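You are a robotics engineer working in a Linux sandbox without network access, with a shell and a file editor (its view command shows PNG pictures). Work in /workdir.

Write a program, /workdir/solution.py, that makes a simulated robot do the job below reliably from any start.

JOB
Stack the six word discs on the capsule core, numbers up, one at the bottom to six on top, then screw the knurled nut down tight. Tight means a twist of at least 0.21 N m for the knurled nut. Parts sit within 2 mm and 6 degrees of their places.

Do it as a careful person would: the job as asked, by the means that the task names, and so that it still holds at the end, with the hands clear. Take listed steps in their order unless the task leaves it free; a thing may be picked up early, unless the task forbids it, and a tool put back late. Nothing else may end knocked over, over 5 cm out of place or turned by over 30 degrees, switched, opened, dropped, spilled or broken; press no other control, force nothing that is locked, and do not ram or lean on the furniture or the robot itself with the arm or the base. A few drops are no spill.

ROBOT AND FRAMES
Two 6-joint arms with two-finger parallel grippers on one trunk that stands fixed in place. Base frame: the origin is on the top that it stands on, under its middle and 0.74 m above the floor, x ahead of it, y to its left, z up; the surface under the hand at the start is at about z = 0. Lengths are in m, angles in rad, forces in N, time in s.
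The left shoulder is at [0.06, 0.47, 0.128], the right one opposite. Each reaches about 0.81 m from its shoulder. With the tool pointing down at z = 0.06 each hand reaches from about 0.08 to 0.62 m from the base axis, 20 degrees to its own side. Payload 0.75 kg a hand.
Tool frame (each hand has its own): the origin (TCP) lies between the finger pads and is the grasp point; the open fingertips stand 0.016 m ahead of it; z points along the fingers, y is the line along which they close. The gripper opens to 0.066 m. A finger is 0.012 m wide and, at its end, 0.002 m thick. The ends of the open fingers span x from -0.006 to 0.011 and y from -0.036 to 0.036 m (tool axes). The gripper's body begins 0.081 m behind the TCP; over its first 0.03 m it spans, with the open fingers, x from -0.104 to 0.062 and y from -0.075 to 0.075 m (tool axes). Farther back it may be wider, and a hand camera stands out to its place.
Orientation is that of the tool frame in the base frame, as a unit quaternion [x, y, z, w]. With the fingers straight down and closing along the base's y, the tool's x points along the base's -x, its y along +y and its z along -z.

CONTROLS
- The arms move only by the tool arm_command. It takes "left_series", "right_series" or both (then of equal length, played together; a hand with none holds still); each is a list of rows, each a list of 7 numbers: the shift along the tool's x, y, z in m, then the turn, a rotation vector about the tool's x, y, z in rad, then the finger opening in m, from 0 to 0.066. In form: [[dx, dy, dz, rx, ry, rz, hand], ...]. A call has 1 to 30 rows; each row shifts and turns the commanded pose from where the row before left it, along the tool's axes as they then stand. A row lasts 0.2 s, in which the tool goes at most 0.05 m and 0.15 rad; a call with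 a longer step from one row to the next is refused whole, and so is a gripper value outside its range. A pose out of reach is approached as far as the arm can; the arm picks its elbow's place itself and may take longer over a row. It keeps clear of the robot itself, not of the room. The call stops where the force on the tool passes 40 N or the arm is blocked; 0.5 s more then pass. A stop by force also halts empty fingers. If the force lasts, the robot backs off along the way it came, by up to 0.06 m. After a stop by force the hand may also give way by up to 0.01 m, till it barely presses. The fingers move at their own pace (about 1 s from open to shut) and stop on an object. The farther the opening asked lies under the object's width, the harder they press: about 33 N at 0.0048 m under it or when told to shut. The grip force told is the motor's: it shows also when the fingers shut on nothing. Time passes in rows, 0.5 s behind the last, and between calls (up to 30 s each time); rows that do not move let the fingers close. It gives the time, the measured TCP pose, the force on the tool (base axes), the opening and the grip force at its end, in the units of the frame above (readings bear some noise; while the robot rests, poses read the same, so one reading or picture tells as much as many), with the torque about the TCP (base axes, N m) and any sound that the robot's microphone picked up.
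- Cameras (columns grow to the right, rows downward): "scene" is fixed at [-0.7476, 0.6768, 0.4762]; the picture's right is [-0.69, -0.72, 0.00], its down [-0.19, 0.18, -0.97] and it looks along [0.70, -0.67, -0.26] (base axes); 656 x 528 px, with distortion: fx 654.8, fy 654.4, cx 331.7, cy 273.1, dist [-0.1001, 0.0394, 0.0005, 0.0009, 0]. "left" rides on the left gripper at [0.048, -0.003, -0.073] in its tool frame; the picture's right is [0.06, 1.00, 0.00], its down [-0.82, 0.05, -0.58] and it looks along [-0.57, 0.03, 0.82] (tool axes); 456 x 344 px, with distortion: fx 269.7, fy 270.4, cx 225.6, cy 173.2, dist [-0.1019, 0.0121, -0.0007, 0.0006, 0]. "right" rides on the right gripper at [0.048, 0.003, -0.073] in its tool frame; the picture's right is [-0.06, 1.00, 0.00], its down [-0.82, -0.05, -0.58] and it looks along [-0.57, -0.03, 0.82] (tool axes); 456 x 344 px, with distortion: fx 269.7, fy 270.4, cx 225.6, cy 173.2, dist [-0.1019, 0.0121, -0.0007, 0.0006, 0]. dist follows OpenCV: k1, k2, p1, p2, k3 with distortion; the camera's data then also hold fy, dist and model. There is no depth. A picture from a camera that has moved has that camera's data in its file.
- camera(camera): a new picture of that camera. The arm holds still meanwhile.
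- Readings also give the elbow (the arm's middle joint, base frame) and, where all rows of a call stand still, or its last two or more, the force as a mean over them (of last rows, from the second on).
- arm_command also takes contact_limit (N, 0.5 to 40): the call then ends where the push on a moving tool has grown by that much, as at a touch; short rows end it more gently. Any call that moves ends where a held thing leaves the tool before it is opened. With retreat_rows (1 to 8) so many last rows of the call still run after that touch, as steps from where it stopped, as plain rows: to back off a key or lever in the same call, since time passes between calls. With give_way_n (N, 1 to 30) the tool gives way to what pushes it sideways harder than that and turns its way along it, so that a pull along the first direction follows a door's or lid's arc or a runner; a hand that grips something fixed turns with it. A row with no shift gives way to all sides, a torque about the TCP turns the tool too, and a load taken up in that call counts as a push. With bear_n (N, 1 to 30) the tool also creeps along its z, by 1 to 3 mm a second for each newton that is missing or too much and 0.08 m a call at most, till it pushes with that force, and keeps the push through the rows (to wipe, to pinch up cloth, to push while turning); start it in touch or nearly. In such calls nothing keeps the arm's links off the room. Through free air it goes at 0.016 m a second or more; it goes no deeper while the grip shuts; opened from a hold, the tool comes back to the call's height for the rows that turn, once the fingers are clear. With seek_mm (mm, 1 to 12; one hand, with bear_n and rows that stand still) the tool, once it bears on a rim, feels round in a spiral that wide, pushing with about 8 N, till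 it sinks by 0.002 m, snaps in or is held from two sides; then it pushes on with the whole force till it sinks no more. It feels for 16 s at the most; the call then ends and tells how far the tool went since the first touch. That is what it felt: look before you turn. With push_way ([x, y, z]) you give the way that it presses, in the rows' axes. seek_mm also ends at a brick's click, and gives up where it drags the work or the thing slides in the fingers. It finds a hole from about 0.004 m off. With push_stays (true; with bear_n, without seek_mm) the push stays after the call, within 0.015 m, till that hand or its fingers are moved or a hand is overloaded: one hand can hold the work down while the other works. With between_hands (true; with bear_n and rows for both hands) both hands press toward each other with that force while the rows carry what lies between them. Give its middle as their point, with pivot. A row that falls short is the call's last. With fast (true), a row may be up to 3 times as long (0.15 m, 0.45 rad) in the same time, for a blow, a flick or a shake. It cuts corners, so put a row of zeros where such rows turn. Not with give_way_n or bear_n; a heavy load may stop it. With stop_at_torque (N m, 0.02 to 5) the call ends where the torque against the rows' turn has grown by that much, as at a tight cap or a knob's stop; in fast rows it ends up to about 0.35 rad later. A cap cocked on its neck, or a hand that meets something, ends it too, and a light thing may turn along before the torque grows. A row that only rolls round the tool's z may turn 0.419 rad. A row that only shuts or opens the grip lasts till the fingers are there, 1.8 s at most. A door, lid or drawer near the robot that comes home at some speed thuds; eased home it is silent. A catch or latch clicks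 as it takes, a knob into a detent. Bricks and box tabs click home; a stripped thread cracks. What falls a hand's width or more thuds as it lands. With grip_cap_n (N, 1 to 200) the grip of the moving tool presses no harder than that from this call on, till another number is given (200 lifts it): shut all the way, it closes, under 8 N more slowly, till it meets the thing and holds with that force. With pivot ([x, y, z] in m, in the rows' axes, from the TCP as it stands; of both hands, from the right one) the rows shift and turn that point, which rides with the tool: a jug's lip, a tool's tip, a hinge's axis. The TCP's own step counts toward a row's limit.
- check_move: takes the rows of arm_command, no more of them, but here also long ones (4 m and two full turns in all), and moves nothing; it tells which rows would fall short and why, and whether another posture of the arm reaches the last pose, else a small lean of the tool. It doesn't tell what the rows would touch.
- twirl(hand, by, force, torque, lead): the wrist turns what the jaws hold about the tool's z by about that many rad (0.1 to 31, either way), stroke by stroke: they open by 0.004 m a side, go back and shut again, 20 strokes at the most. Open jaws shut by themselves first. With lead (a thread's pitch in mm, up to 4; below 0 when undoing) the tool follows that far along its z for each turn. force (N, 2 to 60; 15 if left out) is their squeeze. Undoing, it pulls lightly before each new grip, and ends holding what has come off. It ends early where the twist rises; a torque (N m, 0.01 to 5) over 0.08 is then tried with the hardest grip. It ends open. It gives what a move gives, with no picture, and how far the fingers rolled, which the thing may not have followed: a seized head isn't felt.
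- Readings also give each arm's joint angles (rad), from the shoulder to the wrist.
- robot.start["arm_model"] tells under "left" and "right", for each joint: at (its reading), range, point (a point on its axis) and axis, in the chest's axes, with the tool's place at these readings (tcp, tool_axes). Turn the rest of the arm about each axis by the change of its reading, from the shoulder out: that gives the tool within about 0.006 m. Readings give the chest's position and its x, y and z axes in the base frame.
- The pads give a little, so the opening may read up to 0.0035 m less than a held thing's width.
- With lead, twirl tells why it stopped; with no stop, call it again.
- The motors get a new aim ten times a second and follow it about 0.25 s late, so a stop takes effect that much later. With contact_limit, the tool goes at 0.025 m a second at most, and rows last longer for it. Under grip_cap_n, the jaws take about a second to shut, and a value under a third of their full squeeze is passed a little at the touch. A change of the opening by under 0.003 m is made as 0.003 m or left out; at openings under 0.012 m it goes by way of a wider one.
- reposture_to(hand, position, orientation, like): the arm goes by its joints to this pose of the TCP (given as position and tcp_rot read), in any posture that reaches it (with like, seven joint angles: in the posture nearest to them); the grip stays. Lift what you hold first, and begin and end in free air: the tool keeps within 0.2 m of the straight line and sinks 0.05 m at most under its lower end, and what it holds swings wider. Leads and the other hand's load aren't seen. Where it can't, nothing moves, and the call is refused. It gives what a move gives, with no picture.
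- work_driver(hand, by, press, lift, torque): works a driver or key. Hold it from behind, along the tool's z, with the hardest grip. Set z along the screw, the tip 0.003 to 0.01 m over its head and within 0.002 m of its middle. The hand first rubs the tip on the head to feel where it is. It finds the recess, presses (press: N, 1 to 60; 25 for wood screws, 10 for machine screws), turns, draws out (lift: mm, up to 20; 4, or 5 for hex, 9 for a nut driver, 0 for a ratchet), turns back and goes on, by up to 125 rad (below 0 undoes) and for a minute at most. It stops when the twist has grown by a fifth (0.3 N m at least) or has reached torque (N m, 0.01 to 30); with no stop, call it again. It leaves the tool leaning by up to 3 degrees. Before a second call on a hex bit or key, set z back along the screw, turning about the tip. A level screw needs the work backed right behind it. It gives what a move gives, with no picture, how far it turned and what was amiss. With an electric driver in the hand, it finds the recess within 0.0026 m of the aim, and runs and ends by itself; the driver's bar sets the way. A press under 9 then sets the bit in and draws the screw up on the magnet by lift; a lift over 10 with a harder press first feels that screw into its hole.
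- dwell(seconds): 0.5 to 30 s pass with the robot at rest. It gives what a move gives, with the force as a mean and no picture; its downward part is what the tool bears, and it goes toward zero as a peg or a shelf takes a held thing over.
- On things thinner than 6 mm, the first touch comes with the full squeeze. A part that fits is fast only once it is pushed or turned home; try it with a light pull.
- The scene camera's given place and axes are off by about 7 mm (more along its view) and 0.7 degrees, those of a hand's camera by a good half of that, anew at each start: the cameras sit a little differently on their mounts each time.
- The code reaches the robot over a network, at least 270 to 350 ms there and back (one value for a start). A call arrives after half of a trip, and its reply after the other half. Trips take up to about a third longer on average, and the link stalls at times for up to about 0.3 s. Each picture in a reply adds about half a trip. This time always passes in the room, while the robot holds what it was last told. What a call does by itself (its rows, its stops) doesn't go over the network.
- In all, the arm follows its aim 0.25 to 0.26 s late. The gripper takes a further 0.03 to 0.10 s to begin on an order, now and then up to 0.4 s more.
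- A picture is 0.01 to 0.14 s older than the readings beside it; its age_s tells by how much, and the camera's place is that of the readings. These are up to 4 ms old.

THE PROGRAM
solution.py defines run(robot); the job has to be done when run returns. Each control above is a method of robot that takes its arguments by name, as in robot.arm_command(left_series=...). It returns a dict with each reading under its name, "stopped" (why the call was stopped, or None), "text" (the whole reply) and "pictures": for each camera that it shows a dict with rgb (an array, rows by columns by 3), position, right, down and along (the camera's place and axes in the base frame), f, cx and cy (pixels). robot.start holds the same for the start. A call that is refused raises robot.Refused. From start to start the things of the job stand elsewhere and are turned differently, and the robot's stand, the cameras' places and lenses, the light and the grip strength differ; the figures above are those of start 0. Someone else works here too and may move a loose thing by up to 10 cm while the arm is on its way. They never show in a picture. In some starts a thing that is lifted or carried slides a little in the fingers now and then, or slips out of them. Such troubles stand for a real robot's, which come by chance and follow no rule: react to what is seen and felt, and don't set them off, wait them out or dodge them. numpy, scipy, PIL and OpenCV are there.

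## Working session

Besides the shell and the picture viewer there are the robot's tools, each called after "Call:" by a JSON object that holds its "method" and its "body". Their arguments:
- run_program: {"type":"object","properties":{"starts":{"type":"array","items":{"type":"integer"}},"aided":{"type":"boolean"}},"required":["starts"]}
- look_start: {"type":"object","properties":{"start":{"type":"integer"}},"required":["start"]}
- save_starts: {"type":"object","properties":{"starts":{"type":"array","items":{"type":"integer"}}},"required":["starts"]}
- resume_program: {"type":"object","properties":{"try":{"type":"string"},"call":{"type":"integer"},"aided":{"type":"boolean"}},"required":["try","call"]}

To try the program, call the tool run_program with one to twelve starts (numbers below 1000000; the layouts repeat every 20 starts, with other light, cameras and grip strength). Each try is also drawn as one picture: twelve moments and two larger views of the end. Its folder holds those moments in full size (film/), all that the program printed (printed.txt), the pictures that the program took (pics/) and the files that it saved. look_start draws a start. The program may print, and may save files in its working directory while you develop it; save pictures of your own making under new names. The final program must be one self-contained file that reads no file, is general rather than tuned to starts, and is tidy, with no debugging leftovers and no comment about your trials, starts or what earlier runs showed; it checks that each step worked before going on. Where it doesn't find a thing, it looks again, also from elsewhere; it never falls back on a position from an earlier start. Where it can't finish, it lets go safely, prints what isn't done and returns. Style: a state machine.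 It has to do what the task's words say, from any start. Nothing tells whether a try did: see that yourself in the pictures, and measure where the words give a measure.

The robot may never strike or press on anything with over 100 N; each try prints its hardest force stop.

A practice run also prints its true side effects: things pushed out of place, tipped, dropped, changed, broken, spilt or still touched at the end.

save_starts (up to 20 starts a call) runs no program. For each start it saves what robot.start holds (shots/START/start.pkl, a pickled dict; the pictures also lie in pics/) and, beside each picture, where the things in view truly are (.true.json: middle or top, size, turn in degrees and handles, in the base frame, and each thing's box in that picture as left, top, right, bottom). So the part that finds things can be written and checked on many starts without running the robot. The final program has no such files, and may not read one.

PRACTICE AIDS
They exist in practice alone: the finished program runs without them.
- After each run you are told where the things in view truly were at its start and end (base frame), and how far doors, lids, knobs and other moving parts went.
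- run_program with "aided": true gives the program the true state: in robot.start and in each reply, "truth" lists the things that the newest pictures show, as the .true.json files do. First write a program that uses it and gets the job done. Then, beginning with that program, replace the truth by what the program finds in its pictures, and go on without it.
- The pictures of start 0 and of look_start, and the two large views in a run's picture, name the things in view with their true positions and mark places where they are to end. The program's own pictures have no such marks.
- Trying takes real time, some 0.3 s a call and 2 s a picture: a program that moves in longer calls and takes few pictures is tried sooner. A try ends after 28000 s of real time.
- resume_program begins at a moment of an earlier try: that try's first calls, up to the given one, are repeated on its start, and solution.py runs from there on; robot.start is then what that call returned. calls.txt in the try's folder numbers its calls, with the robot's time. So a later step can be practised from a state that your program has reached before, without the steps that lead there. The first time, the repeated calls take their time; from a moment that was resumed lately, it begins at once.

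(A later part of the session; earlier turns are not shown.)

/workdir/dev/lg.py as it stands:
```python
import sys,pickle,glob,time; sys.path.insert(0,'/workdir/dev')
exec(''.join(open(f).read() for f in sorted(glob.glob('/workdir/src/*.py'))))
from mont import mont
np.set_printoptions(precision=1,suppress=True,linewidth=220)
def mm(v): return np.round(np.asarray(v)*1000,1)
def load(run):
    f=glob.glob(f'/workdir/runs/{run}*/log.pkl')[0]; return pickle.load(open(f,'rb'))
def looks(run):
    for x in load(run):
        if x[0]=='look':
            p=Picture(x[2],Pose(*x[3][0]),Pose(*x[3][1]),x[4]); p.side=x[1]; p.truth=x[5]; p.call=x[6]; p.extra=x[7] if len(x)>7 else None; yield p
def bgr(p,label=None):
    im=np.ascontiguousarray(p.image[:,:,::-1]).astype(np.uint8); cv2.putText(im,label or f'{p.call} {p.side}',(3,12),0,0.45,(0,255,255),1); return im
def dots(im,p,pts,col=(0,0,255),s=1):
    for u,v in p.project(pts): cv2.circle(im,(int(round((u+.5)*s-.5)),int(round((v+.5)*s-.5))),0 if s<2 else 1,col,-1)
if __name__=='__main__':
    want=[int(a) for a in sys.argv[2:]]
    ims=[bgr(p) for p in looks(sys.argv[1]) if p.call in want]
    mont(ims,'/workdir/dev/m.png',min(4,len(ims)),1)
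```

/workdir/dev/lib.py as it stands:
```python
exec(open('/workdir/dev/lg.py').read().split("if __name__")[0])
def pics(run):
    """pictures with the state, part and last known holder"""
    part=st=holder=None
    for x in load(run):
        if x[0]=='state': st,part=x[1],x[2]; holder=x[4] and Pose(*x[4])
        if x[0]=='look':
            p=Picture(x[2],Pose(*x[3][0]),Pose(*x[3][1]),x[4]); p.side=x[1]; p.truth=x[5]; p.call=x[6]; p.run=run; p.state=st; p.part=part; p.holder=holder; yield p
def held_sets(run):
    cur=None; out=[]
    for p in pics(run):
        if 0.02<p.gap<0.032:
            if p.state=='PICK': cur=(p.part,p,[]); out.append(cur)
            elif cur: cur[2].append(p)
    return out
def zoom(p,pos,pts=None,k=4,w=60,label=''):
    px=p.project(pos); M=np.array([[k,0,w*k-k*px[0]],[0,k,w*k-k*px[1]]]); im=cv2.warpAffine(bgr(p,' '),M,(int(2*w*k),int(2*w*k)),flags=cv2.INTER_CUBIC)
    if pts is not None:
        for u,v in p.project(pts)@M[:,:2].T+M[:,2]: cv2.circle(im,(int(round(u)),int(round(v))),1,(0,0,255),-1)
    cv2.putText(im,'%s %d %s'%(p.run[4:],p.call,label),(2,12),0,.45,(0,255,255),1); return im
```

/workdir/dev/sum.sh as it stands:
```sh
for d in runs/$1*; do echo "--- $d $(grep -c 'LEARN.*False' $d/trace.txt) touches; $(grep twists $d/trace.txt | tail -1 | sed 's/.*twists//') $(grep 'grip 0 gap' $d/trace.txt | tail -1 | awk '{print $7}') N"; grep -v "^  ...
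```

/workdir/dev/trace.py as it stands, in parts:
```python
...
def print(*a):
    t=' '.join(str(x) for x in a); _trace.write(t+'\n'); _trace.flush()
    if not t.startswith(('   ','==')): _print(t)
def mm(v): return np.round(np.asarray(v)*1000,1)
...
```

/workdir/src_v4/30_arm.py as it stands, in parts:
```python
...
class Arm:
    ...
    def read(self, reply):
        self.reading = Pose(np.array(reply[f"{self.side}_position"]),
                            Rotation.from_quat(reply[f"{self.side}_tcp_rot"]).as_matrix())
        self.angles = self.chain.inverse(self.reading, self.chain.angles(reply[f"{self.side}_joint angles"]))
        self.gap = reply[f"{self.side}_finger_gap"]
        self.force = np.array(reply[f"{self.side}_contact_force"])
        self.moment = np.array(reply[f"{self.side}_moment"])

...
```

Call:
{"method": "run_program", "body": {"starts": [60,61,65,66,67,68,69,70,72,73,75,78], "aided": true}}

```text
start 60: the program ran to its end; ended at 865 s after 555 calls; force stops 0; side effects: none; picture: runs/052_start60/film.png
truly, at the start (base frame, m): word disc middle [0.131, 0.087, 0.019], turned -76.0 degrees; word disc middle [0.189, 0.025, 0.019], turned -94.0 degrees; word disc middle [0.134, 0.147, 0.019], turned -85.0 degrees; word disc middle [0.194, 0.145, 0.019], turned -112.0 degrees; word disc middle [0.129, 0.027, 0.019], turned -67.0 degrees; word disc middle [0.191, 0.085, 0.019], turned -103.0 degrees; knurled nut middle [0.052, -0.247, 0.007], turned 82.0 degrees; capsule leaflet middle [0.381, -0.201, 0.133], turned -85.0 degrees; disc stand middle [0.161, 0.086, 0.01], turned -92.0 degrees; boxed capsule kit middle [0.473, -0.617, 0.066], turned -89.0 degrees
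truly, at the end (base frame, m): word disc middle [0.185, -0.15, 0.024], turned -81.0 degrees; word disc middle [0.185, -0.15, 0.026], turned -97.0 degrees; word disc middle [0.185, -0.15, 0.029], turned 160.0 degrees; word disc middle [0.185, -0.15, 0.032], turned -110.0 degrees; word disc middle [0.186, -0.15, 0.035], turned -73.0 degrees; word disc middle [0.186, -0.15, 0.038], turned -111.0 degrees; knurled nut middle [0.185, -0.15, 0.047], turned 138.0 degrees; capsule leaflet middle [0.381, -0.201, 0.133], turned -85.0 degrees; capsule core middle [0.185, -0.15, 0.028], turned -92.0 degrees; boxed capsule kit middle [0.473, -0.617, 0.066], turned -89.0 degrees; disc stand middle [0.162, 0.086, 0.01], turned -92.0 degrees; boxed capsule kit middle [0.477, -0.62, 0.022], turned -90.0 degrees
PLAN {4: 0.8, 3: 0.8, 7: 0.5}
DROP of 3 at [ 173.3 -122.    93.5] call 96
CARRY, disc 3: the held thing left the tool
PICK, disc 3: it does not show under the fingers
PICK, disc 3: a pose is out of the right arm's reach
DROP of 4 at [182.3 -75.6  92.5] call 238
CARRY, disc 4: the held thing left the tool
DROP of 7 at [  64.  -221.9   87.7] call 397
CARRY, the knurled nut: the held thing left the tool
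Done: six discs are stacked and the nut has taken a twist of about 0.31 N m.

start 61: the program ran to its end; ended at 430 s after 245 calls; force stops 0; side effects: none; picture: runs/052_start61/film.png
truly, at the start (base frame, m): word disc middle [0.22, 0.175, 0.019], turned -85.0 degrees; word disc middle [0.267, 0.105, 0.019], turned -103.0 degrees; word disc middle [0.231, 0.234, 0.019], turned -94.0 degrees; word disc middle [0.29, 0.223, 0.019], turned -121.0 degrees; word disc middle [0.208, 0.117, 0.019], turned -76.0 degrees; word disc middle [0.279, 0.164, 0.019], turned -112.0 degrees; knurled nut middle [0.269, -0.144, 0.007], turned 97.0 degrees; capsule core middle [0.285, -0.05, 0.028], turned -90.0 degrees; capsule leaflet middle [0.519, -0.158, 0.133], turned -82.0 degrees; disc stand middle [0.249, 0.17, 0.01], turned -101.0 degrees
truly, at the end (base frame, m): word disc middle [0.285, -0.05, 0.024], turned -82.0 degrees; word disc middle [0.285, -0.049, 0.027], turned -104.0 degrees; word disc middle [0.247, 0.064, 0.015], turned -128.0 degrees; word disc middle [0.282, 0.235, 0.019], turned -123.0 degrees; word disc middle [0.196, 0.132, 0.019], turned -79.0 degrees; word disc middle [0.268, 0.177, 0.019], turned -114.0 degrees; knurled nut middle [0.269, -0.144, 0.007], turned 97.0 degrees; disc stand middle [0.239, 0.184, 0.01], turned -103.0 degrees; capsule core middle [0.285, -0.05, 0.028], turned -90.0 degrees; boxed capsule kit middle [0.573, -0.517, 0.066], turned -89.0 degrees; capsule leaflet middle [0.555, -0.162, 0.133], turned -88.0 degrees; boxed capsule kit middle [0.577, -0.52, 0.022], turned -90.0 degrees
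PLAN {6: 0.5, 3: 0.6, 7: 0.3}
DROP of 3 at [264.4  70.8  89.4] call 119
CARRY, disc 3: the held thing left the tool
PICK, disc 3: it does not show under the fingers
PICK, disc 3: it does not show under the fingers
PICK, disc 3: it does not show under the fingers
PICK, disc 3: it does not show where it was seen before
PICK, disc 3: the fingers shut to 2 mm
PICK, disc 3: it does not show under the fingers
PICK, disc 3: it does not show where it was seen before
PICK, disc 3: it does not show under the fingers
PICK, disc 3: it does not show under the fingers
Not done: stacking disc 3, stacking disc 4, stacking disc 5, stacking disc 6, screwing the knurled nut down tight

start 65: the program ran to its end; ended at 956 s after 604 calls; force stops 0; side effects: none; picture: runs/052_start65/film.png
truly, at the start (base frame, m): word disc middle [0.208, -0.022, 0.019], turned -44.0 degrees; word disc middle [0.29, -0.045, 0.019], turned -62.0 degrees; word disc middle [0.179, 0.03, 0.019], turned -53.0 degrees; word disc middle [0.231, 0.06, 0.019], turned -80.0 degrees; word disc middle [0.238, -0.074, 0.019], turned -35.0 degrees; word disc middle [0.26, 0.008, 0.019], turned -71.0 degrees; knurled nut middle [0.372, -0.236, 0.007], turned 162.0 degrees; disc stand middle [0.234, -0.007, 0.01], turned -60.0 degrees; capsule core middle [0.285, -0.15, 0.028], turned -90.0 degrees; capsule leaflet middle [0.525, -0.24, 0.133], turned -97.0 degrees
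truly, at the end (base frame, m): word disc middle [0.285, -0.15, 0.024], turned -47.0 degrees; word disc middle [0.285, -0.15, 0.026], turned -64.0 degrees; word disc middle [0.285, -0.15, 0.029], turned -105.0 degrees; word disc middle [0.285, -0.15, 0.032], turned 163.0 degrees; word disc middle [0.285, -0.15, 0.035], turned -62.0 degrees; word disc middle [0.285, -0.15, 0.038], turned -78.0 degrees; knurled nut middle [0.285, -0.15, 0.047], turned -136.0 degrees; capsule core middle [0.285, -0.15, 0.028], turned -92.0 degrees; capsule leaflet middle [0.525, -0.24, 0.133], turned -97.0 degrees; boxed capsule kit middle [0.573, -0.617, 0.066], turned -89.0 degrees; disc stand middle [0.226, 0.009, 0.01], turned -67.0 degrees; boxed capsule kit middle [0.577, -0.62, 0.022], turned -90.0 degrees
PLAN {3: 0.5, 4: 0.6, 7: 0.2}
DROP of 3 at [222.8 -47.3  93.2] call 121
CARRY, disc 3: the held thing left the tool
PICK, disc 3: something is in the fingers' way
PICK, disc 3: something is in the fingers' way
DROP of 4 at [265.5 -47.4  91. ] call 194
CARRY, disc 4: the held thing left the tool
PICK, disc 4: the fingers shut to 0 mm
PICK, disc 4: the fingers shut to 0 mm
PICK, disc 4: the fingers shut to 0 mm
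PICK, disc 4: the fingers shut to 0 mm
PICK, disc 4: something is in the fingers' way
PICK, disc 4: something is in the fingers' way
PICK, disc 4: the fingers shut to 0 mm
DROP of 7 at [ 369.9 -234.1   68.2] call 436
CARRY, the knurled nut: the held thing left the tool
Done: six discs are stacked and the nut has taken a twist of about 0.30 N m.

start 66: the program ran to its end; ended at 1045 s after 672 calls; force stops 0; side effects: none; picture: runs/052_start66/film.png
truly, at the start (base frame, m): word disc middle [0.196, 0.103, 0.019], turned -98.0 degrees; word disc middle [0.226, 0.024, 0.019], turned -116.0 degrees; word disc middle [0.221, 0.158, 0.019], turned -107.0 degrees; word disc middle [0.276, 0.133, 0.019], turned -134.0 degrees; word disc middle [0.171, 0.049, 0.019], turned -89.0 degrees; word disc middle [0.251, 0.079, 0.019], turned -125.0 degrees; knurled nut middle [0.19, -0.129, 0.007], turned 6.0 degrees; capsule core middle [0.285, -0.05, 0.028], turned -90.0 degrees; capsule leaflet middle [0.46, 0.062, 0.133], turned -87.0 degrees; disc stand middle [0.223, 0.091, 0.01], turned -114.0 degrees
truly, at the end (base frame, m): word disc middle [0.285, -0.05, 0.024], turned -102.0 degrees; word disc middle [0.285, -0.05, 0.026], turned -115.0 degrees; word disc middle [0.285, -0.05, 0.029], turned -115.0 degrees; word disc middle [0.285, -0.05, 0.032], turned 168.0 degrees; word disc middle [0.284, -0.05, 0.035], turned -91.0 degrees; word disc middle [0.285, -0.05, 0.038], turned -24.0 degrees; knurled nut middle [0.285, -0.05, 0.047], turned -141.0 degrees; disc stand middle [0.22, 0.106, 0.01], turned -114.0 degrees; capsule core middle [0.285, -0.05, 0.028], turned -92.0 degrees; boxed capsule kit middle [0.573, -0.517,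 0.066], turned -89.0 degrees; capsule leaflet middle [0.46, 0.062, 0.133], turned -87.0 degrees; boxed capsule kit middle [0.577, -0.52, 0.022], turned -90.0 degrees
PLAN {6: 0.5, 4: 0.6, 7: 0.8}
DROP of 4 at [283.7  24.8  89.1] call 158
CARRY, disc 4: the held thing left the tool
PICK, disc 6: it does not show where it was seen before
DROP of 6 at [260.1  41.   87.1] call 278
CARRY, disc 6: the held thing left the tool
PICK, disc 6: it does not show where it was seen before
PICK, disc 6: it does not show where it was seen before
FIND_PART, disc 6: it is nowhere to be seen
PICK, disc 6: it does not show where it was seen before
PICK, disc 6: the fingers shut to 0 mm
DROP of 7 at [263.8 -56.6  96. ] call 510
CARRY, the knurled nut: the held thing left the tool
Done: six discs are stacked and the nut has taken a twist of about 0.30 N m.

start 67: the program ran to its end; ended at 893 s after 546 calls; force stops 0; side effects: none; picture: runs/052_start67/film.png
truly, at the start (base frame, m): word disc middle [0.197, 0.117, 0.019], turned -67.0 degrees; word disc middle [0.264, 0.064, 0.019], turned -85.0 degrees; word disc middle [0.19, 0.177, 0.019], turned -76.0 degrees; word disc middle [0.249, 0.184, 0.019], turned -103.0 degrees; word disc middle [0.204, 0.057, 0.019], turned -58.0 degrees; word disc middle [0.257, 0.124, 0.019], turned -94.0 degrees; knurled nut middle [0.238, -0.355, 0.007], turned -22.0 degrees; capsule leaflet middle [0.484, -0.015, 0.133], turned -100.0 degrees; disc stand middle [0.227, 0.121, 0.01], turned -83.0 degrees; capsule core middle [0.235, -0.1, 0.028], turned -90.0 degrees
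truly, at the end (base frame, m): word disc middle [0.236, -0.1, 0.024], turned -95.0 degrees; word disc middle [0.235, -0.1, 0.026], turned -87.0 degrees; word disc middle [0.235, -0.1, 0.029], turned -118.0 degrees; word disc middle [0.235, -0.1, 0.032], turned -148.0 degrees; word disc middle [0.235, -0.1, 0.035], turned -118.0 degrees; word disc middle [0.235, -0.1, 0.038], turned -171.0 degrees; knurled nut middle [0.235, -0.1, 0.047], turned 39.0 degrees; disc stand middle [0.227, 0.12, 0.01], turned -83.0 degrees; capsule core middle [0.235, -0.1, 0.028], turned -91.0 degrees; boxed capsule kit middle [0.523, -0.567, 0.066], turned -89.0 degrees; boxed capsule kit middle [0.527, -0.57, 0.022], turned -90.0 degrees
PLAN {1: 0.2, 2: 0.8, 7: 0.3}
DROP of 1 at [194.1 109.5  91.1] call 33
CARRY, disc 1: the held thing left the tool
DROP of 2 at [ 231.5 -100.5   91. ] call 100
CARRY, disc 2: the held thing left the tool
DROP of 7 at [ 240.5 -355.7   89.1] call 372
CARRY, the knurled nut: the held thing left the tool
PICK, the knurled nut: it does not show where it was seen before
Done: six discs are stacked and the nut has taken a twist of about 0.33 N m.

start 68: the program ran to its end; ended at 980 s after 585 calls; force stops 0; side effects: none; picture: runs/052_start68/film.png
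truly, at the start (base frame, m): word disc middle [0.182, 0.178, 0.019], turned -92.0 degrees; word disc middle [0.22, 0.103, 0.019], turned -110.0 degrees; word disc middle [0.201, 0.235, 0.019], turned -101.0 degrees; word disc middle [0.258, 0.216, 0.019], turned -128.0 degrees; word disc middle [0.163, 0.122, 0.019], turned -83.0 degrees; word disc middle [0.239, 0.159, 0.019], turned -119.0 degrees; knurled nut middle [0.287, -0.267, 0.007], turned 88.0 degrees; capsule leaflet middle [0.446, 0.008, 0.133], turned -98.0 degrees; capsule core middle [0.235, -0.05, 0.028], turned -90.0 degrees; disc stand middle [0.211, 0.169, 0.01], turned -108.0 degrees
truly, at the end (base frame, m): word disc middle [0.235, -0.05, 0.024], turned -94.0 degrees; word disc middle [0.235, -0.05, 0.026], turned -110.0 degrees; word disc middle [0.235, -0.05, 0.029], turned 74.0 degrees; word disc middle [0.235, -0.05, 0.032], turned -46.0 degrees; word disc middle [0.235, -0.05, 0.035], turned -133.0 degrees; word disc middle [0.235, -0.05, 0.038], turned 175.0 degrees; knurled nut middle [0.235, -0.05, 0.047], turned 142.0 degrees; disc stand middle [0.21, 0.17, 0.01], turned -109.0 degrees; boxed capsule kit middle [0.523, -0.517, 0.066], turned -89.0 degrees; boxed capsule kit middle [0.527, -0.52, 0.022], turned -90.0 degrees; capsule core middle [0.235, -0.05, 0.028], turned -92.0 degrees; boxed capsule kit middle [0.532, -0.643, 0.022], turned -88.0 degrees; capsule leaflet middle [0.446, 0.008, 0.133], turned -98.0 degrees
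PLAN {4: 0.6, 3: 0.8, 7: 0.4}
DROP of 3 at [232.2 -50.3  88.3] call 93
CARRY, disc 3: the held thing left the tool
CARRY, disc 3: stopped in row 11 (right hand): the held thing left the tool; the commanded pose is now the measured one
TURN_OVER, disc 3: the left arm cannot take a pose on its way
DROP of 4 at [249.3  92.9  89.5] call 263
CARRY, disc 4: the held thing left the tool
DROP of 7 at [ 289.2 -271.4   91.3] call 411
CARRY, the knurled nut: the held thing left the tool
Done: six discs are stacked and the nut has taken a twist of about 0.30 N m.

start 69: the program ran to its end; ended at 775 s after 503 calls; force stops 0; side effects: none; picture: runs/052_start69/film.png
truly, at the start (base frame, m): word disc middle [0.213, 0.169, 0.019], turned -97.0 degrees; word disc middle [0.244, 0.09, 0.019], turned -115.0 degrees; word disc middle [0.236, 0.224, 0.019], turned -106.0 degrees; word disc middle [0.291, 0.2, 0.019], turned -133.0 degrees; word disc middle [0.189, 0.114, 0.019], turned -88.0 degrees; word disc middle [0.268, 0.145, 0.019], turned -124.0 degrees; knurled nut middle [0.259, -0.238, 0.007], turned -11.0 degrees; capsule core middle [0.335, -0.05, 0.028], turned -90.0 degrees; capsule leaflet middle [0.561, -0.092, 0.133], turned -87.0 degrees; disc stand middle [0.24, 0.157, 0.01], turned -113.0 degrees
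truly, at the end (base frame, m): word disc middle [0.334, -0.05, 0.024], turned -93.0 degrees; word disc middle [0.335, -0.05, 0.026], turned -140.0 degrees; word disc middle [0.335, -0.05, 0.029], turned -108.0 degrees; word disc middle [0.335, -0.05, 0.032], turned -139.0 degrees; word disc middle [0.335, -0.05, 0.035], turned -69.0 degrees; word disc middle [0.335, -0.05, 0.038], turned -137.0 degrees; knurled nut middle [0.335, -0.05, 0.047], turned 69.0 degrees; disc stand middle [0.24, 0.157, 0.01], turned -113.0 degrees; capsule core middle [0.335, -0.05, 0.028], turned -92.0 degrees; boxed capsule kit middle [0.623, -0.517, 0.066], turned -89.0 degrees; capsule leaflet middle [0.561, -0.092, 0.133], turned -87.0 degrees
PLAN {2: 0.4, 5: 1.0, 7: 0.3}
DROP of 2 at [260.7  71.8  95.3] call 81
CARRY, disc 2: the held thing left the tool
DROP of 5 at [337.4 -56.   85.8] call 231
CARRY, disc 5: the held thing left the tool
DROP of 7 at [ 258.  -236.4   90.7] call 354
CARRY, the knurled nut: the held thing left the tool
PICK, the knurled nut: it does not show where it was seen before
Done: six discs are stacked and the nut has taken a twist of about 0.30 N m.

start 70: the program ran to its end; ended at 1295 s after 773 calls; force stops 0; side effects: none; picture: runs/052_start70/film.png
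truly, at the start (base frame, m): word disc middle [0.149, 0.109, 0.019], turned -58.0 degrees; word disc middle [0.223, 0.067, 0.019], turned -76.0 degrees; word disc middle [0.19, 0.183, 0.019], turned -94.0 degrees; word disc middle [0.165, 0.051, 0.019], turned -49.0 degrees; word disc middle [0.207, 0.125, 0.019], turned -85.0 degrees; knurled nut middle [0.241, -0.335, 0.007], turned -27.0 degrees; capsule leaflet middle [0.429, -0.098, 0.133], turned -99.0 degrees; capsule core middle [0.235, -0.05, 0.028], turned -90.0 degrees; disc stand middle [0.178, 0.117, 0.01], turned -74.0 degrees
truly, at the end (base frame, m): word disc middle [0.235, -0.05, 0.023], turned -56.0 degrees; word disc middle [0.235, -0.049, 0.026], turned -75.0 degrees; word disc middle [0.235, -0.05, 0.029], turned -70.0 degrees; word disc middle [0.235, -0.05, 0.032], turned -94.0 degrees; word disc middle [0.235, -0.05, 0.035], turned -48.0 degrees; word disc middle [0.235, -0.049, 0.038], turned -84.0 degrees; knurled nut middle [-0.084, -0.389, 0.014], turned 49.0 degrees; disc stand middle [0.178, 0.117, 0.01], turned -74.0 degrees; capsule leaflet middle [0.429, -0.098, 0.133], turned -99.0 degrees; capsule core middle [0.235, -0.05, 0.028], turned -90.0 degrees
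PLAN {3: 0.8, 5: 0.4, 7: 1.0}
DROP of 3 at [234.1 -49.6  89.9] call 97
CARRY, disc 3: the held thing left the tool
DROP of 5 at [162.7  49.1  92.6] call 198
CARRY, disc 5: the held thing left the tool
DROP of 7 at [230.9 -48.   94. ] call 301
CARRY, the knurled nut: the held thing left the tool
FIND_PART, the knurled nut: it is nowhere to be seen
FIND_PART, the knurled nut: it is nowhere to be seen
FIND_PART, the knurled nut: it is nowhere to be seen
PICK, the knurled nut: it does not show where it was seen before
FIND_PART, the knurled nut: it is nowhere to be seen
FIND_PART, the knurled nut: it is nowhere to be seen
FIND_PART, the knurled nut: it is nowhere to be seen
FIND_PART, the knurled nut: it is nowhere to be seen
FIND_PART, the knurled nut: it is nowhere to be seen
Not done: screwing the knurled nut down tight

start 72: the program ran to its end; ended at 1170 s after 765 calls; force stops 0; side effects: none; picture: runs/052_start72/film.png
truly, at the start (base frame, m): word disc middle [0.155, 0.106, 0.019], turned -93.0 degrees; word disc middle [0.192, 0.03, 0.019], turned -111.0 degrees; word disc middle [0.175, 0.163, 0.019], turned -102.0 degrees; word disc middle [0.232, 0.143, 0.019], turned -129.0 degrees; word disc middle [0.135, 0.05, 0.019], turned -84.0 degrees; word disc middle [0.212, 0.087, 0.019], turned -120.0 degrees; knurled nut middle [0.193, -0.114, 0.007], turned 125.0 degrees; capsule core middle [0.285, -0.1, 0.028], turned -90.0 degrees; capsule leaflet middle [0.492, 0.011, 0.133], turned -97.0 degrees; disc stand middle [0.184, 0.096, 0.01], turned -109.0 degrees
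truly, at the end (base frame, m): word disc middle [0.285, -0.1, 0.024], turned -97.0 degrees; word disc middle [0.284, -0.1, 0.026], turned -117.0 degrees; word disc middle [0.285, -0.1, 0.029], turned -109.0 degrees; word disc middle [0.285, -0.1, 0.032], turned -135.0 degrees; word disc middle [0.285, -0.1, 0.035], turned -83.0 degrees; word disc middle [0.285, -0.1, 0.038], turned -143.0 degrees; knurled nut middle [0.285, -0.1, 0.047], turned 149.0 degrees; capsule core middle [0.285, -0.1, 0.028], turned -92.0 degrees; disc stand middle [0.183, 0.097, 0.01], turned -109.0 degrees; boxed capsule kit middle [0.577, -0.57, 0.022], turned -90.0 degrees
PLAN {3: 0.7, 5: 0.3, 7: 0.4}
DROP of 3 at [255.3 -34.4  88.4] call 107
CARRY, disc 3: the held thing left the tool
DROP of 5 at [140.2  45.   88.8] call 216
CARRY, disc 5: the held thing left the tool
DROP of 7 at [ 196.5 -121.2   89.7] call 324
CARRY, the knurled nut: the held thing left the tool
Done: six discs are stacked and the nut has taken a twist of about 0.26 N m.

start 73: the program ran to its end; ended at 849 s after 590 calls; force stops 0; side effects: none; picture: runs/052_start73/film.png
truly, at the start (base frame, m): word disc middle [0.144, 0.131, 0.019], turned -72.0 degrees; word disc middle [0.206, 0.073, 0.019], turned -90.0 degrees; word disc middle [0.142, 0.19, 0.019], turned -81.0 degrees; word disc middle [0.202, 0.193, 0.019], turned -108.0 degrees; word disc middle [0.146, 0.071, 0.019], turned -63.0 degrees; word disc middle [0.204, 0.133, 0.019], turned -99.0 degrees; knurled nut middle [0.173, -0.083, 0.007], turned -179.0 degrees; capsule core middle [0.285, 0.05, 0.028], turned -90.0 degrees; capsule leaflet middle [0.476, -0.021, 0.133], turned -87.0 degrees; disc stand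 middle [0.174, 0.132, 0.01], turned -88.0 degrees
truly, at the end (base frame, m): word disc middle [0.285, 0.05, 0.024], turned -98.0 degrees; word disc middle [0.285, 0.05, 0.026], turned -117.0 degrees; word disc middle [0.285, 0.05, 0.029], turned -113.0 degrees; word disc middle [0.285, 0.05, 0.032], turned -144.0 degrees; word disc middle [0.285, 0.05, 0.035], turned -114.0 degrees; word disc middle [0.285, 0.05, 0.038], turned -175.0 degrees; knurled nut middle [0.285, 0.05, 0.047], turned -112.0 degrees; disc stand middle [0.174, 0.131, 0.01], turned -88.0 degrees; boxed capsule kit middle [0.573, -0.417, 0.066], turned -89.0 degrees; boxed capsule kit middle [0.577, -0.42, 0.022], turned -90.0 degrees; capsule core middle [0.285, 0.05, 0.028], turned -91.0 degrees; boxed capsule kit middle [0.582, -0.543, 0.022], turned -88.0 degrees; capsule leaflet middle [0.476, -0.021, 0.133], turned -87.0 degrees
PLAN {4: 0.3, 1: 0.2, 7: 0.2}
DROP of 1 at [147.  128.9  71.3] call 26
CARRY, disc 1: the held thing left the tool
DROP of 4 at [204.1 192.5  90.4] call 163
CARRY, disc 4: the held thing left the tool
PICK, disc 5: it does not show where it was seen before
DROP of 7 at [176.3 -86.   67.1] call 306
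CARRY, the knurled nut: the held thing left the tool
Done: six discs are stacked and the nut has taken a twist of about 0.27 N m.

start 75: the program ran to its end; ended at 722 s after 462 calls; force stops 0; side effects: none; picture: runs/052_start75/film.png
truly, at the start (base frame, m): word disc middle [0.135, 0.168, 0.019], turned -106.0 degrees; word disc middle [0.154, 0.086, 0.019], turned -124.0 degrees; word disc middle [0.166, 0.22, 0.019], turned -115.0 degrees; word disc middle [0.217, 0.188, 0.019], turned -142.0 degrees; word disc middle [0.103, 0.117, 0.019], turned -97.0 degrees; word disc middle [0.186, 0.137, 0.019], turned -133.0 degrees; knurled nut middle [0.234, -0.332, 0.007], turned -26.0 degrees; capsule leaflet middle [0.411, -0.17, 0.133], turned -100.0 degrees; capsule core middle [0.185, -0.1, 0.028], turned -90.0 degrees; disc stand middle [0.16, 0.153, 0.01], turned -122.0 degrees
truly, at the end (base frame, m): word disc middle [0.185, -0.1, 0.024], turned -106.0 degrees; word disc middle [0.185, -0.099, 0.026], turned -125.0 degrees; word disc middle [0.185, -0.1, 0.029], turned -114.0 degrees; word disc middle [0.186, -0.1, 0.032], turned 163.0 degrees; word disc middle [0.186, -0.1, 0.035], turned -142.0 degrees; word disc middle [0.185, -0.1, 0.038], turned -136.0 degrees; knurled nut middle [0.185, -0.1, 0.047], turned 3.0 degrees; capsule leaflet middle [0.411, -0.17, 0.133], turned -100.0 degrees; disc stand middle [0.16, 0.153, 0.01], turned -122.0 degrees; boxed capsule kit middle [0.473, -0.567, 0.066], turned -89.0 degrees; capsule core middle [0.185, -0.1, 0.028], turned -91.0 degrees; boxed capsule kit middle [0.477, -0.57, 0.022], turned -90.0 degrees; boxed capsule kit middle [0.482, -0.693, 0.022], turned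 -88.0 degrees
PLAN {5: 0.3, 4: 0.5, 7: 0.2}
DROP of 4 at [196.6  62.5  88.2] call 145
CARRY, disc 4: the held thing left the tool
DROP of 5 at [104.7 109.8  94.1] call 207
CARRY, disc 5: the held thing left the tool
DROP of 7 at [ 236.8 -337.7   66.3] call 308
CARRY, the knurled nut: the held thing left the tool
Done: six discs are stacked and the nut has taken a twist of about 0.31 N m.

start 78: the program ran to its end; ended at 822 s after 535 calls; force stops 0; side effects: none; picture: runs/052_start78/film.png
truly, at the start (base frame, m): word disc middle [0.221, 0.053, 0.019], turned -93.0 degrees; word disc middle [0.258, -0.023, 0.019], turned -111.0 degrees; word disc middle [0.24, 0.11, 0.019], turned -102.0 degrees; word disc middle [0.297, 0.09, 0.019], turned -129.0 degrees; word disc middle [0.202, -0.004, 0.019], turned -84.0 degrees; word disc middle [0.278, 0.034, 0.019], turned -120.0 degrees; knurled nut middle [0.222, -0.153, 0.007], turned -108.0 degrees; capsule core middle [0.335, -0.15, 0.028], turned -90.0 degrees; disc stand middle [0.249, 0.043, 0.01], turned -109.0 degrees; capsule leaflet middle [0.571, -0.2, 0.133], turned -102.0 degrees
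truly, at the end (base frame, m): word disc middle [0.335, -0.15, 0.024], turned -140.0 degrees; word disc middle [0.335, -0.15, 0.026], turned -149.0 degrees; word disc middle [0.335, -0.151, 0.029], turned -118.0 degrees; word disc middle [0.335, -0.15, 0.032], turned -147.0 degrees; word disc middle [0.335, -0.15, 0.035], turned -110.0 degrees; word disc middle [0.335, -0.15, 0.038], turned -166.0 degrees; knurled nut middle [0.335, -0.15, 0.047], turned -101.0 degrees; capsule core middle [0.335, -0.15, 0.028], turned -90.0 degrees; capsule leaflet middle [0.571, -0.2, 0.133], turned -102.0 degrees; disc stand middle [0.249, 0.043, 0.01], turned -109.0 degrees
PLAN {2: 0.5, 1: 0.7, 7: 0.7}
DROP of 1 at [ 309.9 -106.    91.4] call 29
CARRY, disc 1: the held thing left the tool
DROP of 2 at [281.8 -52.4  90.5] call 81
CARRY, disc 2: the held thing left the tool
DROP of 7 at [ 266.9 -148.4   87.1] call 352
CARRY, the knurled nut: the held thing left the tool
Done: six discs are stacked and the nut has taken a twist of about 0.30 N m.
```

```bash
cd /workdir; sh dev/sum.sh 052 | grep -v "^DROP\|^PLAN\|held thing" | cut -c1-420; python - <<'EOF'
exec(open('/workdir/dev/lib.py').read())
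last=None
for p in pics('052_start61'):
    for t in p.truth or []:
        if 'leaflet' in t['name']:
            c=tuple(np.round(t['centre'],3))
            if c!=last: print(p.call,p.side,p.state,c,t['yaw'],mm(p.tool.position)); last=c
EOF
```

```text
--- runs/052_start60 0 touches;  [24. 31.] 22.3 N
PICK, disc 3: it does not show under the fingers
PICK, disc 3: a pose is out of the right arm's reach
PREP1 FIND1 ok1 ok2 FIND3 PICK3 CARR3 RECO3 INSP3 FIND3 PICK3 RECO3 INSP3 FIND3 PICK3 RECO3 INSP3 FIND3 PICK3 CARR3 TURN3 SET_3 ok3 FIND4 PICK4 CARR4 RECO4 INSP4 ok4 ok5 ok6 FIND7 PICK7 CARR7 RECO7 INSP7 FIND7 PICK7 CARR7 ALIG7 SEAT7 RUN+ TIGH7 TIGH7 INSP7 FINI7 
--- runs/052_start61 0 touches;  32.4 N
PICK, disc 3: it does not show under the fingers
PICK, disc 3: it does not show under the fingers
PICK, disc 3: it does not show under the fingers
PICK, disc 3: it does not show where it was seen before
PICK, disc 3: the fingers shut to 2 mm
PICK, disc 3: it does not show under the fingers
PICK, disc 3: it does not show where it was seen before
PICK, disc 3: it does not show under the fingers
PICK, disc 3: it does not show under the fingers
Not done: stacking disc 3, stacking disc 4, stacking disc 5, stacking disc 6, screwing the knurled nut down tight
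PREP1 FIND1 ok1 ok2 FIND3 PICK3 CARR3 RECO3 INSP3 FIND3 PICK3 RECO3 INSP3 FIND3 PICK3 RECO3 INSP3 FIND3 PICK3 RECO3 INSP3 FIND3 PICK3 RECO3 INSP3 FIND3 PICK3 RECO3 INSP3 FIND3 PICK3 RECO3 INSP3 FIND3 PICK3 RECO3 INSP3 FIND3 PICK3 RECO3 INSP3 FIND3 PICK3 FINI3 
--- runs/052_start65 0 touches;  [28. 30. 29. 30.] 33.2 N
PICK, disc 3: something is in the fingers' way
PICK, disc 3: something is in the fingers' way
PICK, disc 4: the fingers shut to 0 mm
PICK, disc 4: the fingers shut to 0 mm
PICK, disc 4: the fingers shut to 0 mm
PICK, disc 4: the fingers shut to 0 mm
PICK, disc 4: something is in the fingers' way
PICK, disc 4: something is in the fingers' way
PICK, disc 4: the fingers shut to 0 mm
PREP1 FIND1 ok1 ok2 FIND3 PICK3 CARR3 RECO3 INSP3 FIND3 PICK3 RECO3 INSP3 FIND3 PICK3 RECO3 INSP3 ok3 FIND4 PICK4 CARR4 RECO4 INSP4 FIND4 PICK4 RECO4 INSP4 FIND4 PICK4 RECO4 INSP4 FIND4 PICK4 RECO4 INSP4 FIND4 PICK4 RECO4 INSP4 FIND4 PICK4 RECO4 INSP4 FIND4 PICK4 RECO4 INSP4 FIND4 PICK4 RECO4 INSP4 ok4 ok5 ok6 FIND7 PICK7 CARR7 RECO7 INSP7 FIND7 PICK7 CARR7 ALIG7 SEAT7 RUN+ TIGH7 TIGH7 TIGH7 TIGH7 INSP7 FINI7 
--- runs/052_start66 1 touches;  [28. 30.] 31.1 N
PICK, disc 6: it does not show where it was seen before
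PICK, disc 6: it does not show where it was seen before
PICK, disc 6: it does not show where it was seen before
FIND_PART, disc 6: it is nowhere to be seen
PICK, disc 6: it does not show where it was seen before
PICK, disc 6: the fingers shut to 0 mm
PREP1 FIND1 ok1 ok2 ok3 FIND4 PICK4 CARR4 RECO4 INSP4 ok4 ok5 FIND6 PICK6 RECO6 INSP6 FIND6 PICK6 CARR6 RECO6 INSP6 FIND6 PICK6 RECO6 INSP6 FIND6 PICK6 RECO6 INSP6 FIND6 RECO6 INSP6 FIND6 PICK6 RECO6 INSP6 FIND6 PICK6 RECO6 INSP6 FIND6 PICK6 CARR6 ALIG6 THRE6 ALIG6 THRE6 INSP6 FIND7 PICK7 CARR7 RECO7 INSP7 FIND7 PICK7 CARR7 ALIG7 SEAT7 RUN+ TIGH7 TIGH7 INSP7 FINI7 
--- runs/052_start67 0 touches;  [30. 34.] 32.6 N
PICK, the knurled nut: it does not show where it was seen before
PREP1 FIND1 FIND1 PICK1 CARR1 RECO1 INSP1 ok1 FIND2 PICK2 CARR2 RECO2 INSP2 FIND2 PICK2 CARR2 TURN2 SET_2 ok2 ok3 ok4 ok5 ok6 FIND7 PICK7 CARR7 RECO7 INSP7 FIND7 PICK7 RECO7 INSP7 FIND7 PICK7 CARR7 ALIG7 SEAT7 RUN+ TIGH7 RUN+ TIGH7 TIGH7 INSP7 FINI7 
--- runs/052_start68 0 touches;  [29. 30.] 33.4 N
TURN_OVER, disc 3: the left arm cannot take a pose on its way
PREP1 FIND1 ok1 ok2 FIND3 PICK3 CARR3 RECO3 INSP3 FIND3 PICK3 CARR3 RECO3 INSP3 FIND3 PICK3 CARR3 TURN3 RECO3 SET_3 FIND3 PICK3 CARR3 TURN3 SET_3 ok3 FIND4 PICK4 CARR4 RECO4 INSP4 FIND4 PICK4 CARR4 SET_4 ok4 ok5 ok6 FIND7 PICK7 CARR7 RECO7 INSP7 FIND7 PICK7 CARR7 ALIG7 SEAT7 RUN+ TIGH7 RUN+ TIGH7 TIGH7 INSP7 FINI7 
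--- runs/052_start69 0 touches;  [30. 30.] 31.8 N
PICK, the knurled nut: it does not show where it was seen before
PREP1 FIND1 ok1 FIND2 PICK2 CARR2 RECO2 INSP2 ok2 ok3 ok4 FIND5 PICK5 CARR5 RECO5 INSP5 ok5 ok6 FIND7 PICK7 CARR7 RECO7 INSP7 FIND7 PICK7 RECO7 INSP7 FIND7 PICK7 CARR7 ALIG7 SEAT7 RUN+ TIGH7 TIGH7 INSP7 FINI7 
--- runs/052_start70 0 touches;  32.9 N
FIND_PART, the knurled nut: it is nowhere to be seen
FIND_PART, the knurled nut: it is nowhere to be seen
FIND_PART, the knurled nut: it is nowhere to be seen
PICK, the knurled nut: it does not show where it was seen before
FIND_PART, the knurled nut: it is nowhere to be seen
FIND_PART, the knurled nut: it is nowhere to be seen
FIND_PART, the knurled nut: it is nowhere to be seen
FIND_PART, the knurled nut: it is nowhere to be seen
FIND_PART, the knurled nut: it is nowhere to be seen
Not done: screwing the knurled nut down tight
PREP1 FIND1 ok1 ok2 FIND3 PICK3 CARR3 RECO3 INSP3 ok3 ok4 FIND5 PICK5 CARR5 RECO5 INSP5 ok5 ok6 FIND7 PICK7 CARR7 RECO7 INSP7 FIND7 RECO7 INSP7 FIND7 RECO7 INSP7 FIND7 RECO7 INSP7 FIND7 PICK7 RECO7 INSP7 FIND7 RECO7 INSP7 FIND7 RECO7 INSP7 FIND7 RECO7 INSP7 FIND7 RECO7 INSP7 FIND7 FINI7 
--- runs/052_start72 0 touches;  [21. 22. 15. 22. 20. 20. 20. 20. 20. 26. 24. 22.] 22.9 N
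PREP1 FIND1 ok1 ok2 FIND3 PICK3 CARR3 RECO3 INSP3 ok3 ok4 FIND5 PICK5 CARR5 RECO5 INSP5 ok5 ok6 FIND7 PICK7 CARR7 RECO7 INSP7 FIND7 PICK7 CARR7 ALIG7 SEAT7 RUN+ TIGH7 RUN+ TIGH7 TIGH7 TIGH7 TIGH7 INSP7 RUN+ TIGH7 TIGH7 TIGH7 TIGH7 INSP7 RUN+ TIGH7 TIGH7 TIGH7 TIGH7 INSP7 FINI7 
--- runs/052_start73 0 touches;  [26. 24. 19. 26.] 22.2 N
PICK, disc 5: it does not show where it was seen before
PREP1 FIND1 FIND1 PICK1 CARR1 RECO1 INSP1 ok1 ok2 ok3 FIND4 PICK4 CARR4 RECO4 INSP4 ok4 FIND5 PICK5 RECO5 INSP5 ok5 ok6 FIND7 PICK7 CARR7 RECO7 INSP7 FIND7 PICK7 CARR7 ALIG7 SEAT7 RUN+ TIGH7 RUN+ TIGH7 TIGH7 TIGH7 TIGH7 INSP7 FINI7 
--- runs/052_start75 0 touches;  [30. 31.] 32.1 N
PREP1 FIND1 ok1 ok2 ok3 FIND4 PICK4 CARR4 RECO4 INSP4 ok4 FIND5 PICK5 CARR5 RECO5 INSP5 ok5 ok6 FIND7 PICK7 CARR7 RECO7 INSP7 FIND7 PICK7 CARR7 ALIG7 SEAT7 RUN+ TIGH7 TIGH7 INSP7 FINI7 
--- runs/052_start78 1 touches;  [26. 30.] 33.3 N
PREP1 FIND1 FIND1 PICK1 CARR1 RECO1 INSP1 ok1 FIND2 PICK2 CARR2 RECO2 INSP2 FIND2 PICK2 CARR2 ALIG2 THRE2 ALIG2 THRE2 INSP2 ok3 ok4 ok5 ok6 FIND7 PICK7 CARR7 RECO7 INSP7 FIND7 PICK7 CARR7 ALIG7 SEAT7 RUN+ TIGH7 RUN+ TIGH7 TIGH7 INSP7 FINI7 
7 left FIND_CORE (np.float64(0.519), np.float64(-0.158), np.float64(0.133)) -82.0 [240.4 378.9 222.7]
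174 right PICK (np.float64(0.55), np.float64(-0.162), np.float64(0.133)) -87.0 [457.5 -67.3  82.6]
179 right INSPECT (np.float64(0.555), np.float64(-0.162), np.float64(0.133)) -88.0 [ 289.3 -102.3  130.6]
```

```bash
cd /workdir && awk '/^== TIGHTEN/{f=1} f' runs/052_start72/trace.txt | grep -E "roll q7|twists|nut s|grip 0" | sed -E 's/F \[[^]]*\]//' | awk '/roll q7/{printf "%s ", $NF; last=$0; next} /twists/{print ""; print last; next} {print ""; print}' | grep -v '^$' | sed 's/\.\]//g' | cut -c1-220
```

```text
1 
   [427] nut s0.91 v1.00 printed False in holder [ 2.2  1.6 56.6]  disc [ 285 -100   38] y-139 t0 | nut [ 285 -100   47] y-180 t0 | core [ 285 -100   28] y-90 t0
   [431] grip 0 gap 27.0 force 22.9 at [ 288.2 -103.6   59.9]
9 8 15 11 8 8 0 7 7 14 
   [441] roll q7 -2.413 lead 0.028 at [ 290.7 -104.4   59.5]  M [ -6. -10.  14
1 
   [444] nut s0.90 v1.00 printed False in holder [ 0.9  0.4 54.8]  disc [ 285 -100   38] y-141 t0 | nut [ 285 -100   47] y176 t0 | core [ 285 -100   28] y-92 t0
   [453] grip 0 gap 27.3 force 13.6 at [ 285.2 -105.8   57.4]
-9 -1 
   [457] nut s0.91 v1.00 printed False in holder [ 1.1 -0.2 54.5]  disc [ 285 -100   38] y-137 t0 | nut [ 285 -100   47] y176 t0 | core [ 285 -100   28] y-88 t0
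   [461] grip 0 gap 27.0 force 22.9 at [ 286.7 -105.3   62.2]
-2 -2 4 16 16 16 20 25 16 14 14 9 10 10 8 5 5 12 16 22 26 21 26 26 24 25 23 0 
   [489] roll q7 -1.872 lead 0.015 at [ 289.7 -105.9   62.9]  M [-13.  11.   0
2 
   [492] nut s0.90 v1.00 printed False in holder [ 1.3  0.3 55. ]  disc [ 285 -100   38] y-142 t0 | nut [ 285 -100   47] y166 t0 | core [ 285 -100   28] y-92 t0
   [495] grip 0 gap 26.8 force 23.3 at [ 284.8 -105.8   58.7]
15 20 25 28 26 23 19 19 20 26 12 15 13 8 11 10 6 3 7 11 
   [515] roll q7 -2.103 lead 0.025 at [ 282.1 -105.2   59.4]  M [-11.   9.  11
-3 
   [518] nut s0.91 v1.00 printed False in holder [ 0.9  0.  54.5]  disc [ 285 -100   38] y-141 t0 | nut [ 285 -100   47] y163 t0 | core [ 285 -100   28] y-91 t0
   [521] grip 0 gap 26.8 force 23.4 at [ 286.4 -105.2   63.6]
7 5 11 15 13 15 20 18 21 19 20 19 14 10 
   [535] roll q7 -2.303 lead 0.026 at [ 289.3 -104.9   63.7]  M [ 0.  8. 10
-2 
   [538] nut s0.90 v1.00 printed False in holder [ 2.1  1.3 56.3]  disc [ 285 -100   38] y-142 t0 | nut [ 285 -100   47] y161 t0 | core [ 285 -100   28] y-92 t0
   [541] grip 0 gap 26.8 force 23.5 at [ 287.1 -105.    58.7]
6 7 10 19 22 25 22 24 23 30 25 29 25 25 18 18 8 
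   [558] roll q7 -2.193 lead 0.023 at [ 289.9 -105.7   58.7]  M [ 10. -19.   8
   [561] nut s0.95 v1.00 printed False in holder [-0.  -1.8 60.6]  disc [ 285 -100   38] y-142 t0 | nut [ 285 -100   47] y159 t0 | core [ 285 -100   28] y-91 t0
-1 
   [565] nut s0.91 v1.00 printed False in holder [ 0.3  0.9 55.4]  disc [ 285 -100   38] y-142 t0 | nut [ 285 -100   47] y159 t0 | core [ 285 -100   28] y-91 t0
   [569] grip 0 gap 27.3 force 13.9 at [ 286.4 -105.1   61.4]
-6 0 
   [573] nut s0.90 v1.00 printed False in holder [ 0.   0.6 54.4]  disc [ 285 -100   38] y-138 t0 | nut [ 285 -100   47] y163 t0 | core [ 285 -100   28] y-88 t0
   [574] grip 0 gap 26.8 force 23.0 at [ 286.7 -105.    61.3]
1 0 3 13 13 16 22 19 26 24 21 25 23 25 25 17 
   [590] roll q7 -2.244 lead 0.030 at [ 289.2 -105.4   61.7]  M [ 14. -22.  17
5 
   [593] nut s0.89 v1.00 printed False in holder [-0.2  0.8 54.6]  disc [ 285 -100   38] y-142 t0 | nut [ 285 -100   47] y158 t0 | core [ 285 -100   28] y-91 t0
   [594] grip 0 gap 27.0 force 23.2 at [ 286.5 -105.3   61. ]
8 10 8 8 11 18 18 22 25 23 23 26 18 23 23 27 16 
   [611] roll q7 -2.206 lead 0.023 at [ 289.4 -105.3   61.4]  M [-1.  4. 16
4 
   [614] nut s0.91 v1.00 printed False in holder [ 0.3  1.  55.4]  disc [ 285 -100   38] y-143 t0 | nut [ 285 -100   47] y155 t0 | core [ 285 -100   28] y-92 t0
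   [615] grip 0 gap 27.0 force 22.8 at [ 287.  -105.4   61.4]
10 9 7 7 10 19 17 21 21 23 23 24 24 24 26 20 15 16 
   [633] roll q7 -2.168 lead 0.033 at [ 289.5 -105.5   61.5]  M [ 20. -27.  16
-5 
   [636] nut s0.90 v1.00 printed False in holder [ 0.4  0.4 54.4]  disc [ 285 -100   38] y-142 t0 | nut [ 285 -100   47] y154 t0 | core [ 285 -100   28] y-92 t0
   [637] grip 0 gap 27.0 force 22.9 at [ 286.7 -105.    61.3]
5 9 12 10 9 2 13 15 15 25 25 21 21 21 28 16 25 16 
   [655] roll q7 -2.183 lead 0.034 at [ 289.2 -105.2   61.4]  M [ 30. -17.  16
   [658] nut s0.94 v1.00 printed False in holder [-0.4 -3.6 57. ]  disc [ 285 -100   38] y-143 t0 | nut [ 285 -100   47] y153 t0 | core [ 285 -100   28] y-92 t0
1 
   [662] nut s0.92 v1.00 printed False in holder [-0.1 -0.  54.2]  disc [ 285 -100   38] y-143 t0 | nut [ 285 -100   47] y153 t0 | core [ 285 -100   28] y-92 t0
   [667] grip 0 gap 27.3 force 13.0 at [ 286.4 -105.5   64.1]
-5 -5 
   [671] nut s0.88 v1.00 printed False in holder [ 0.   0.  55.2]  disc [ 285 -100   38] y-139 t0 | nut [ 285 -100   47] y157 t0 | core [ 285 -100   28] y-88 t0
   [674] grip 0 gap 27.0 force 23.3 at [ 287.1 -104.9   61.6]
5 1 7 12 10 2 9 9 14 17 20 24 27 21 24 23 18 17 16 
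   [693] roll q7 -2.150 lead 0.025 at [ 289.7 -105.1   61. ]  M [-18.   0.  16
2 
   [696] nut s0.91 v1.00 printed False in holder [-0.   0.1 54.7]  disc [ 285 -100   38] y-143 t0 | nut [ 285 -100   47] y151 t0 | core [ 285 -100   28] y-92 t0
   [697] grip 0 gap 27.3 force 23.2 at [ 286.1 -105.4   59.7]
9 13 10 11 15 6 6 14 21 23 29 32 25 22 25 21 25 18 
   [715] roll q7 -2.173 lead 0.040 at [ 288.7 -105.2   59.6]  M [ 4.  6. 18
2 
   [718] nut s0.89 v1.00 printed False in holder [-0.4 -0.3 53.8]  disc [ 285 -100   38] y-143 t0 | nut [ 285 -100   47] y150 t0 | core [ 285 -100   28] y-92 t0
   [720] grip 0 gap 27.3 force 22.9 at [ 286.  -105.7   58.8]
18 15 10 15 16 14 11 6 17 21 23 28 28 30 24 22 
   [736] roll q7 -2.241 lead 0.030 at [ 283.4 -105.3   58.8]  M [15.  7. 22
0 
   [739] nut s0.89 v1.00 printed False in holder [-0.6 -0.3 53.7]  disc [ 285 -100   38] y-144 t0 | nut [ 285 -100   47] y149 t0 | core [ 285 -100   28] y-92 t0
   [742] grip 0 gap 27.3 force 22.9 at [ 285.6 -105.9   62.4]
13 13 17 10 17 13 9 6 6 12 19 20 24 25 24 25 30 19 
   [760] roll q7 -2.177 lead 0.033 at [ 288.1 -105.    62.8]  M [ 8.  2. 19
   [763] nut s0.86 v1.00 printed False in holder [ 0.6 -2.9 55.8]  disc [ 285 -100   38] y-143 t0 | nut [ 285 -100   47] y149 t0 | core [ 285 -100   28] y-92 t0
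```

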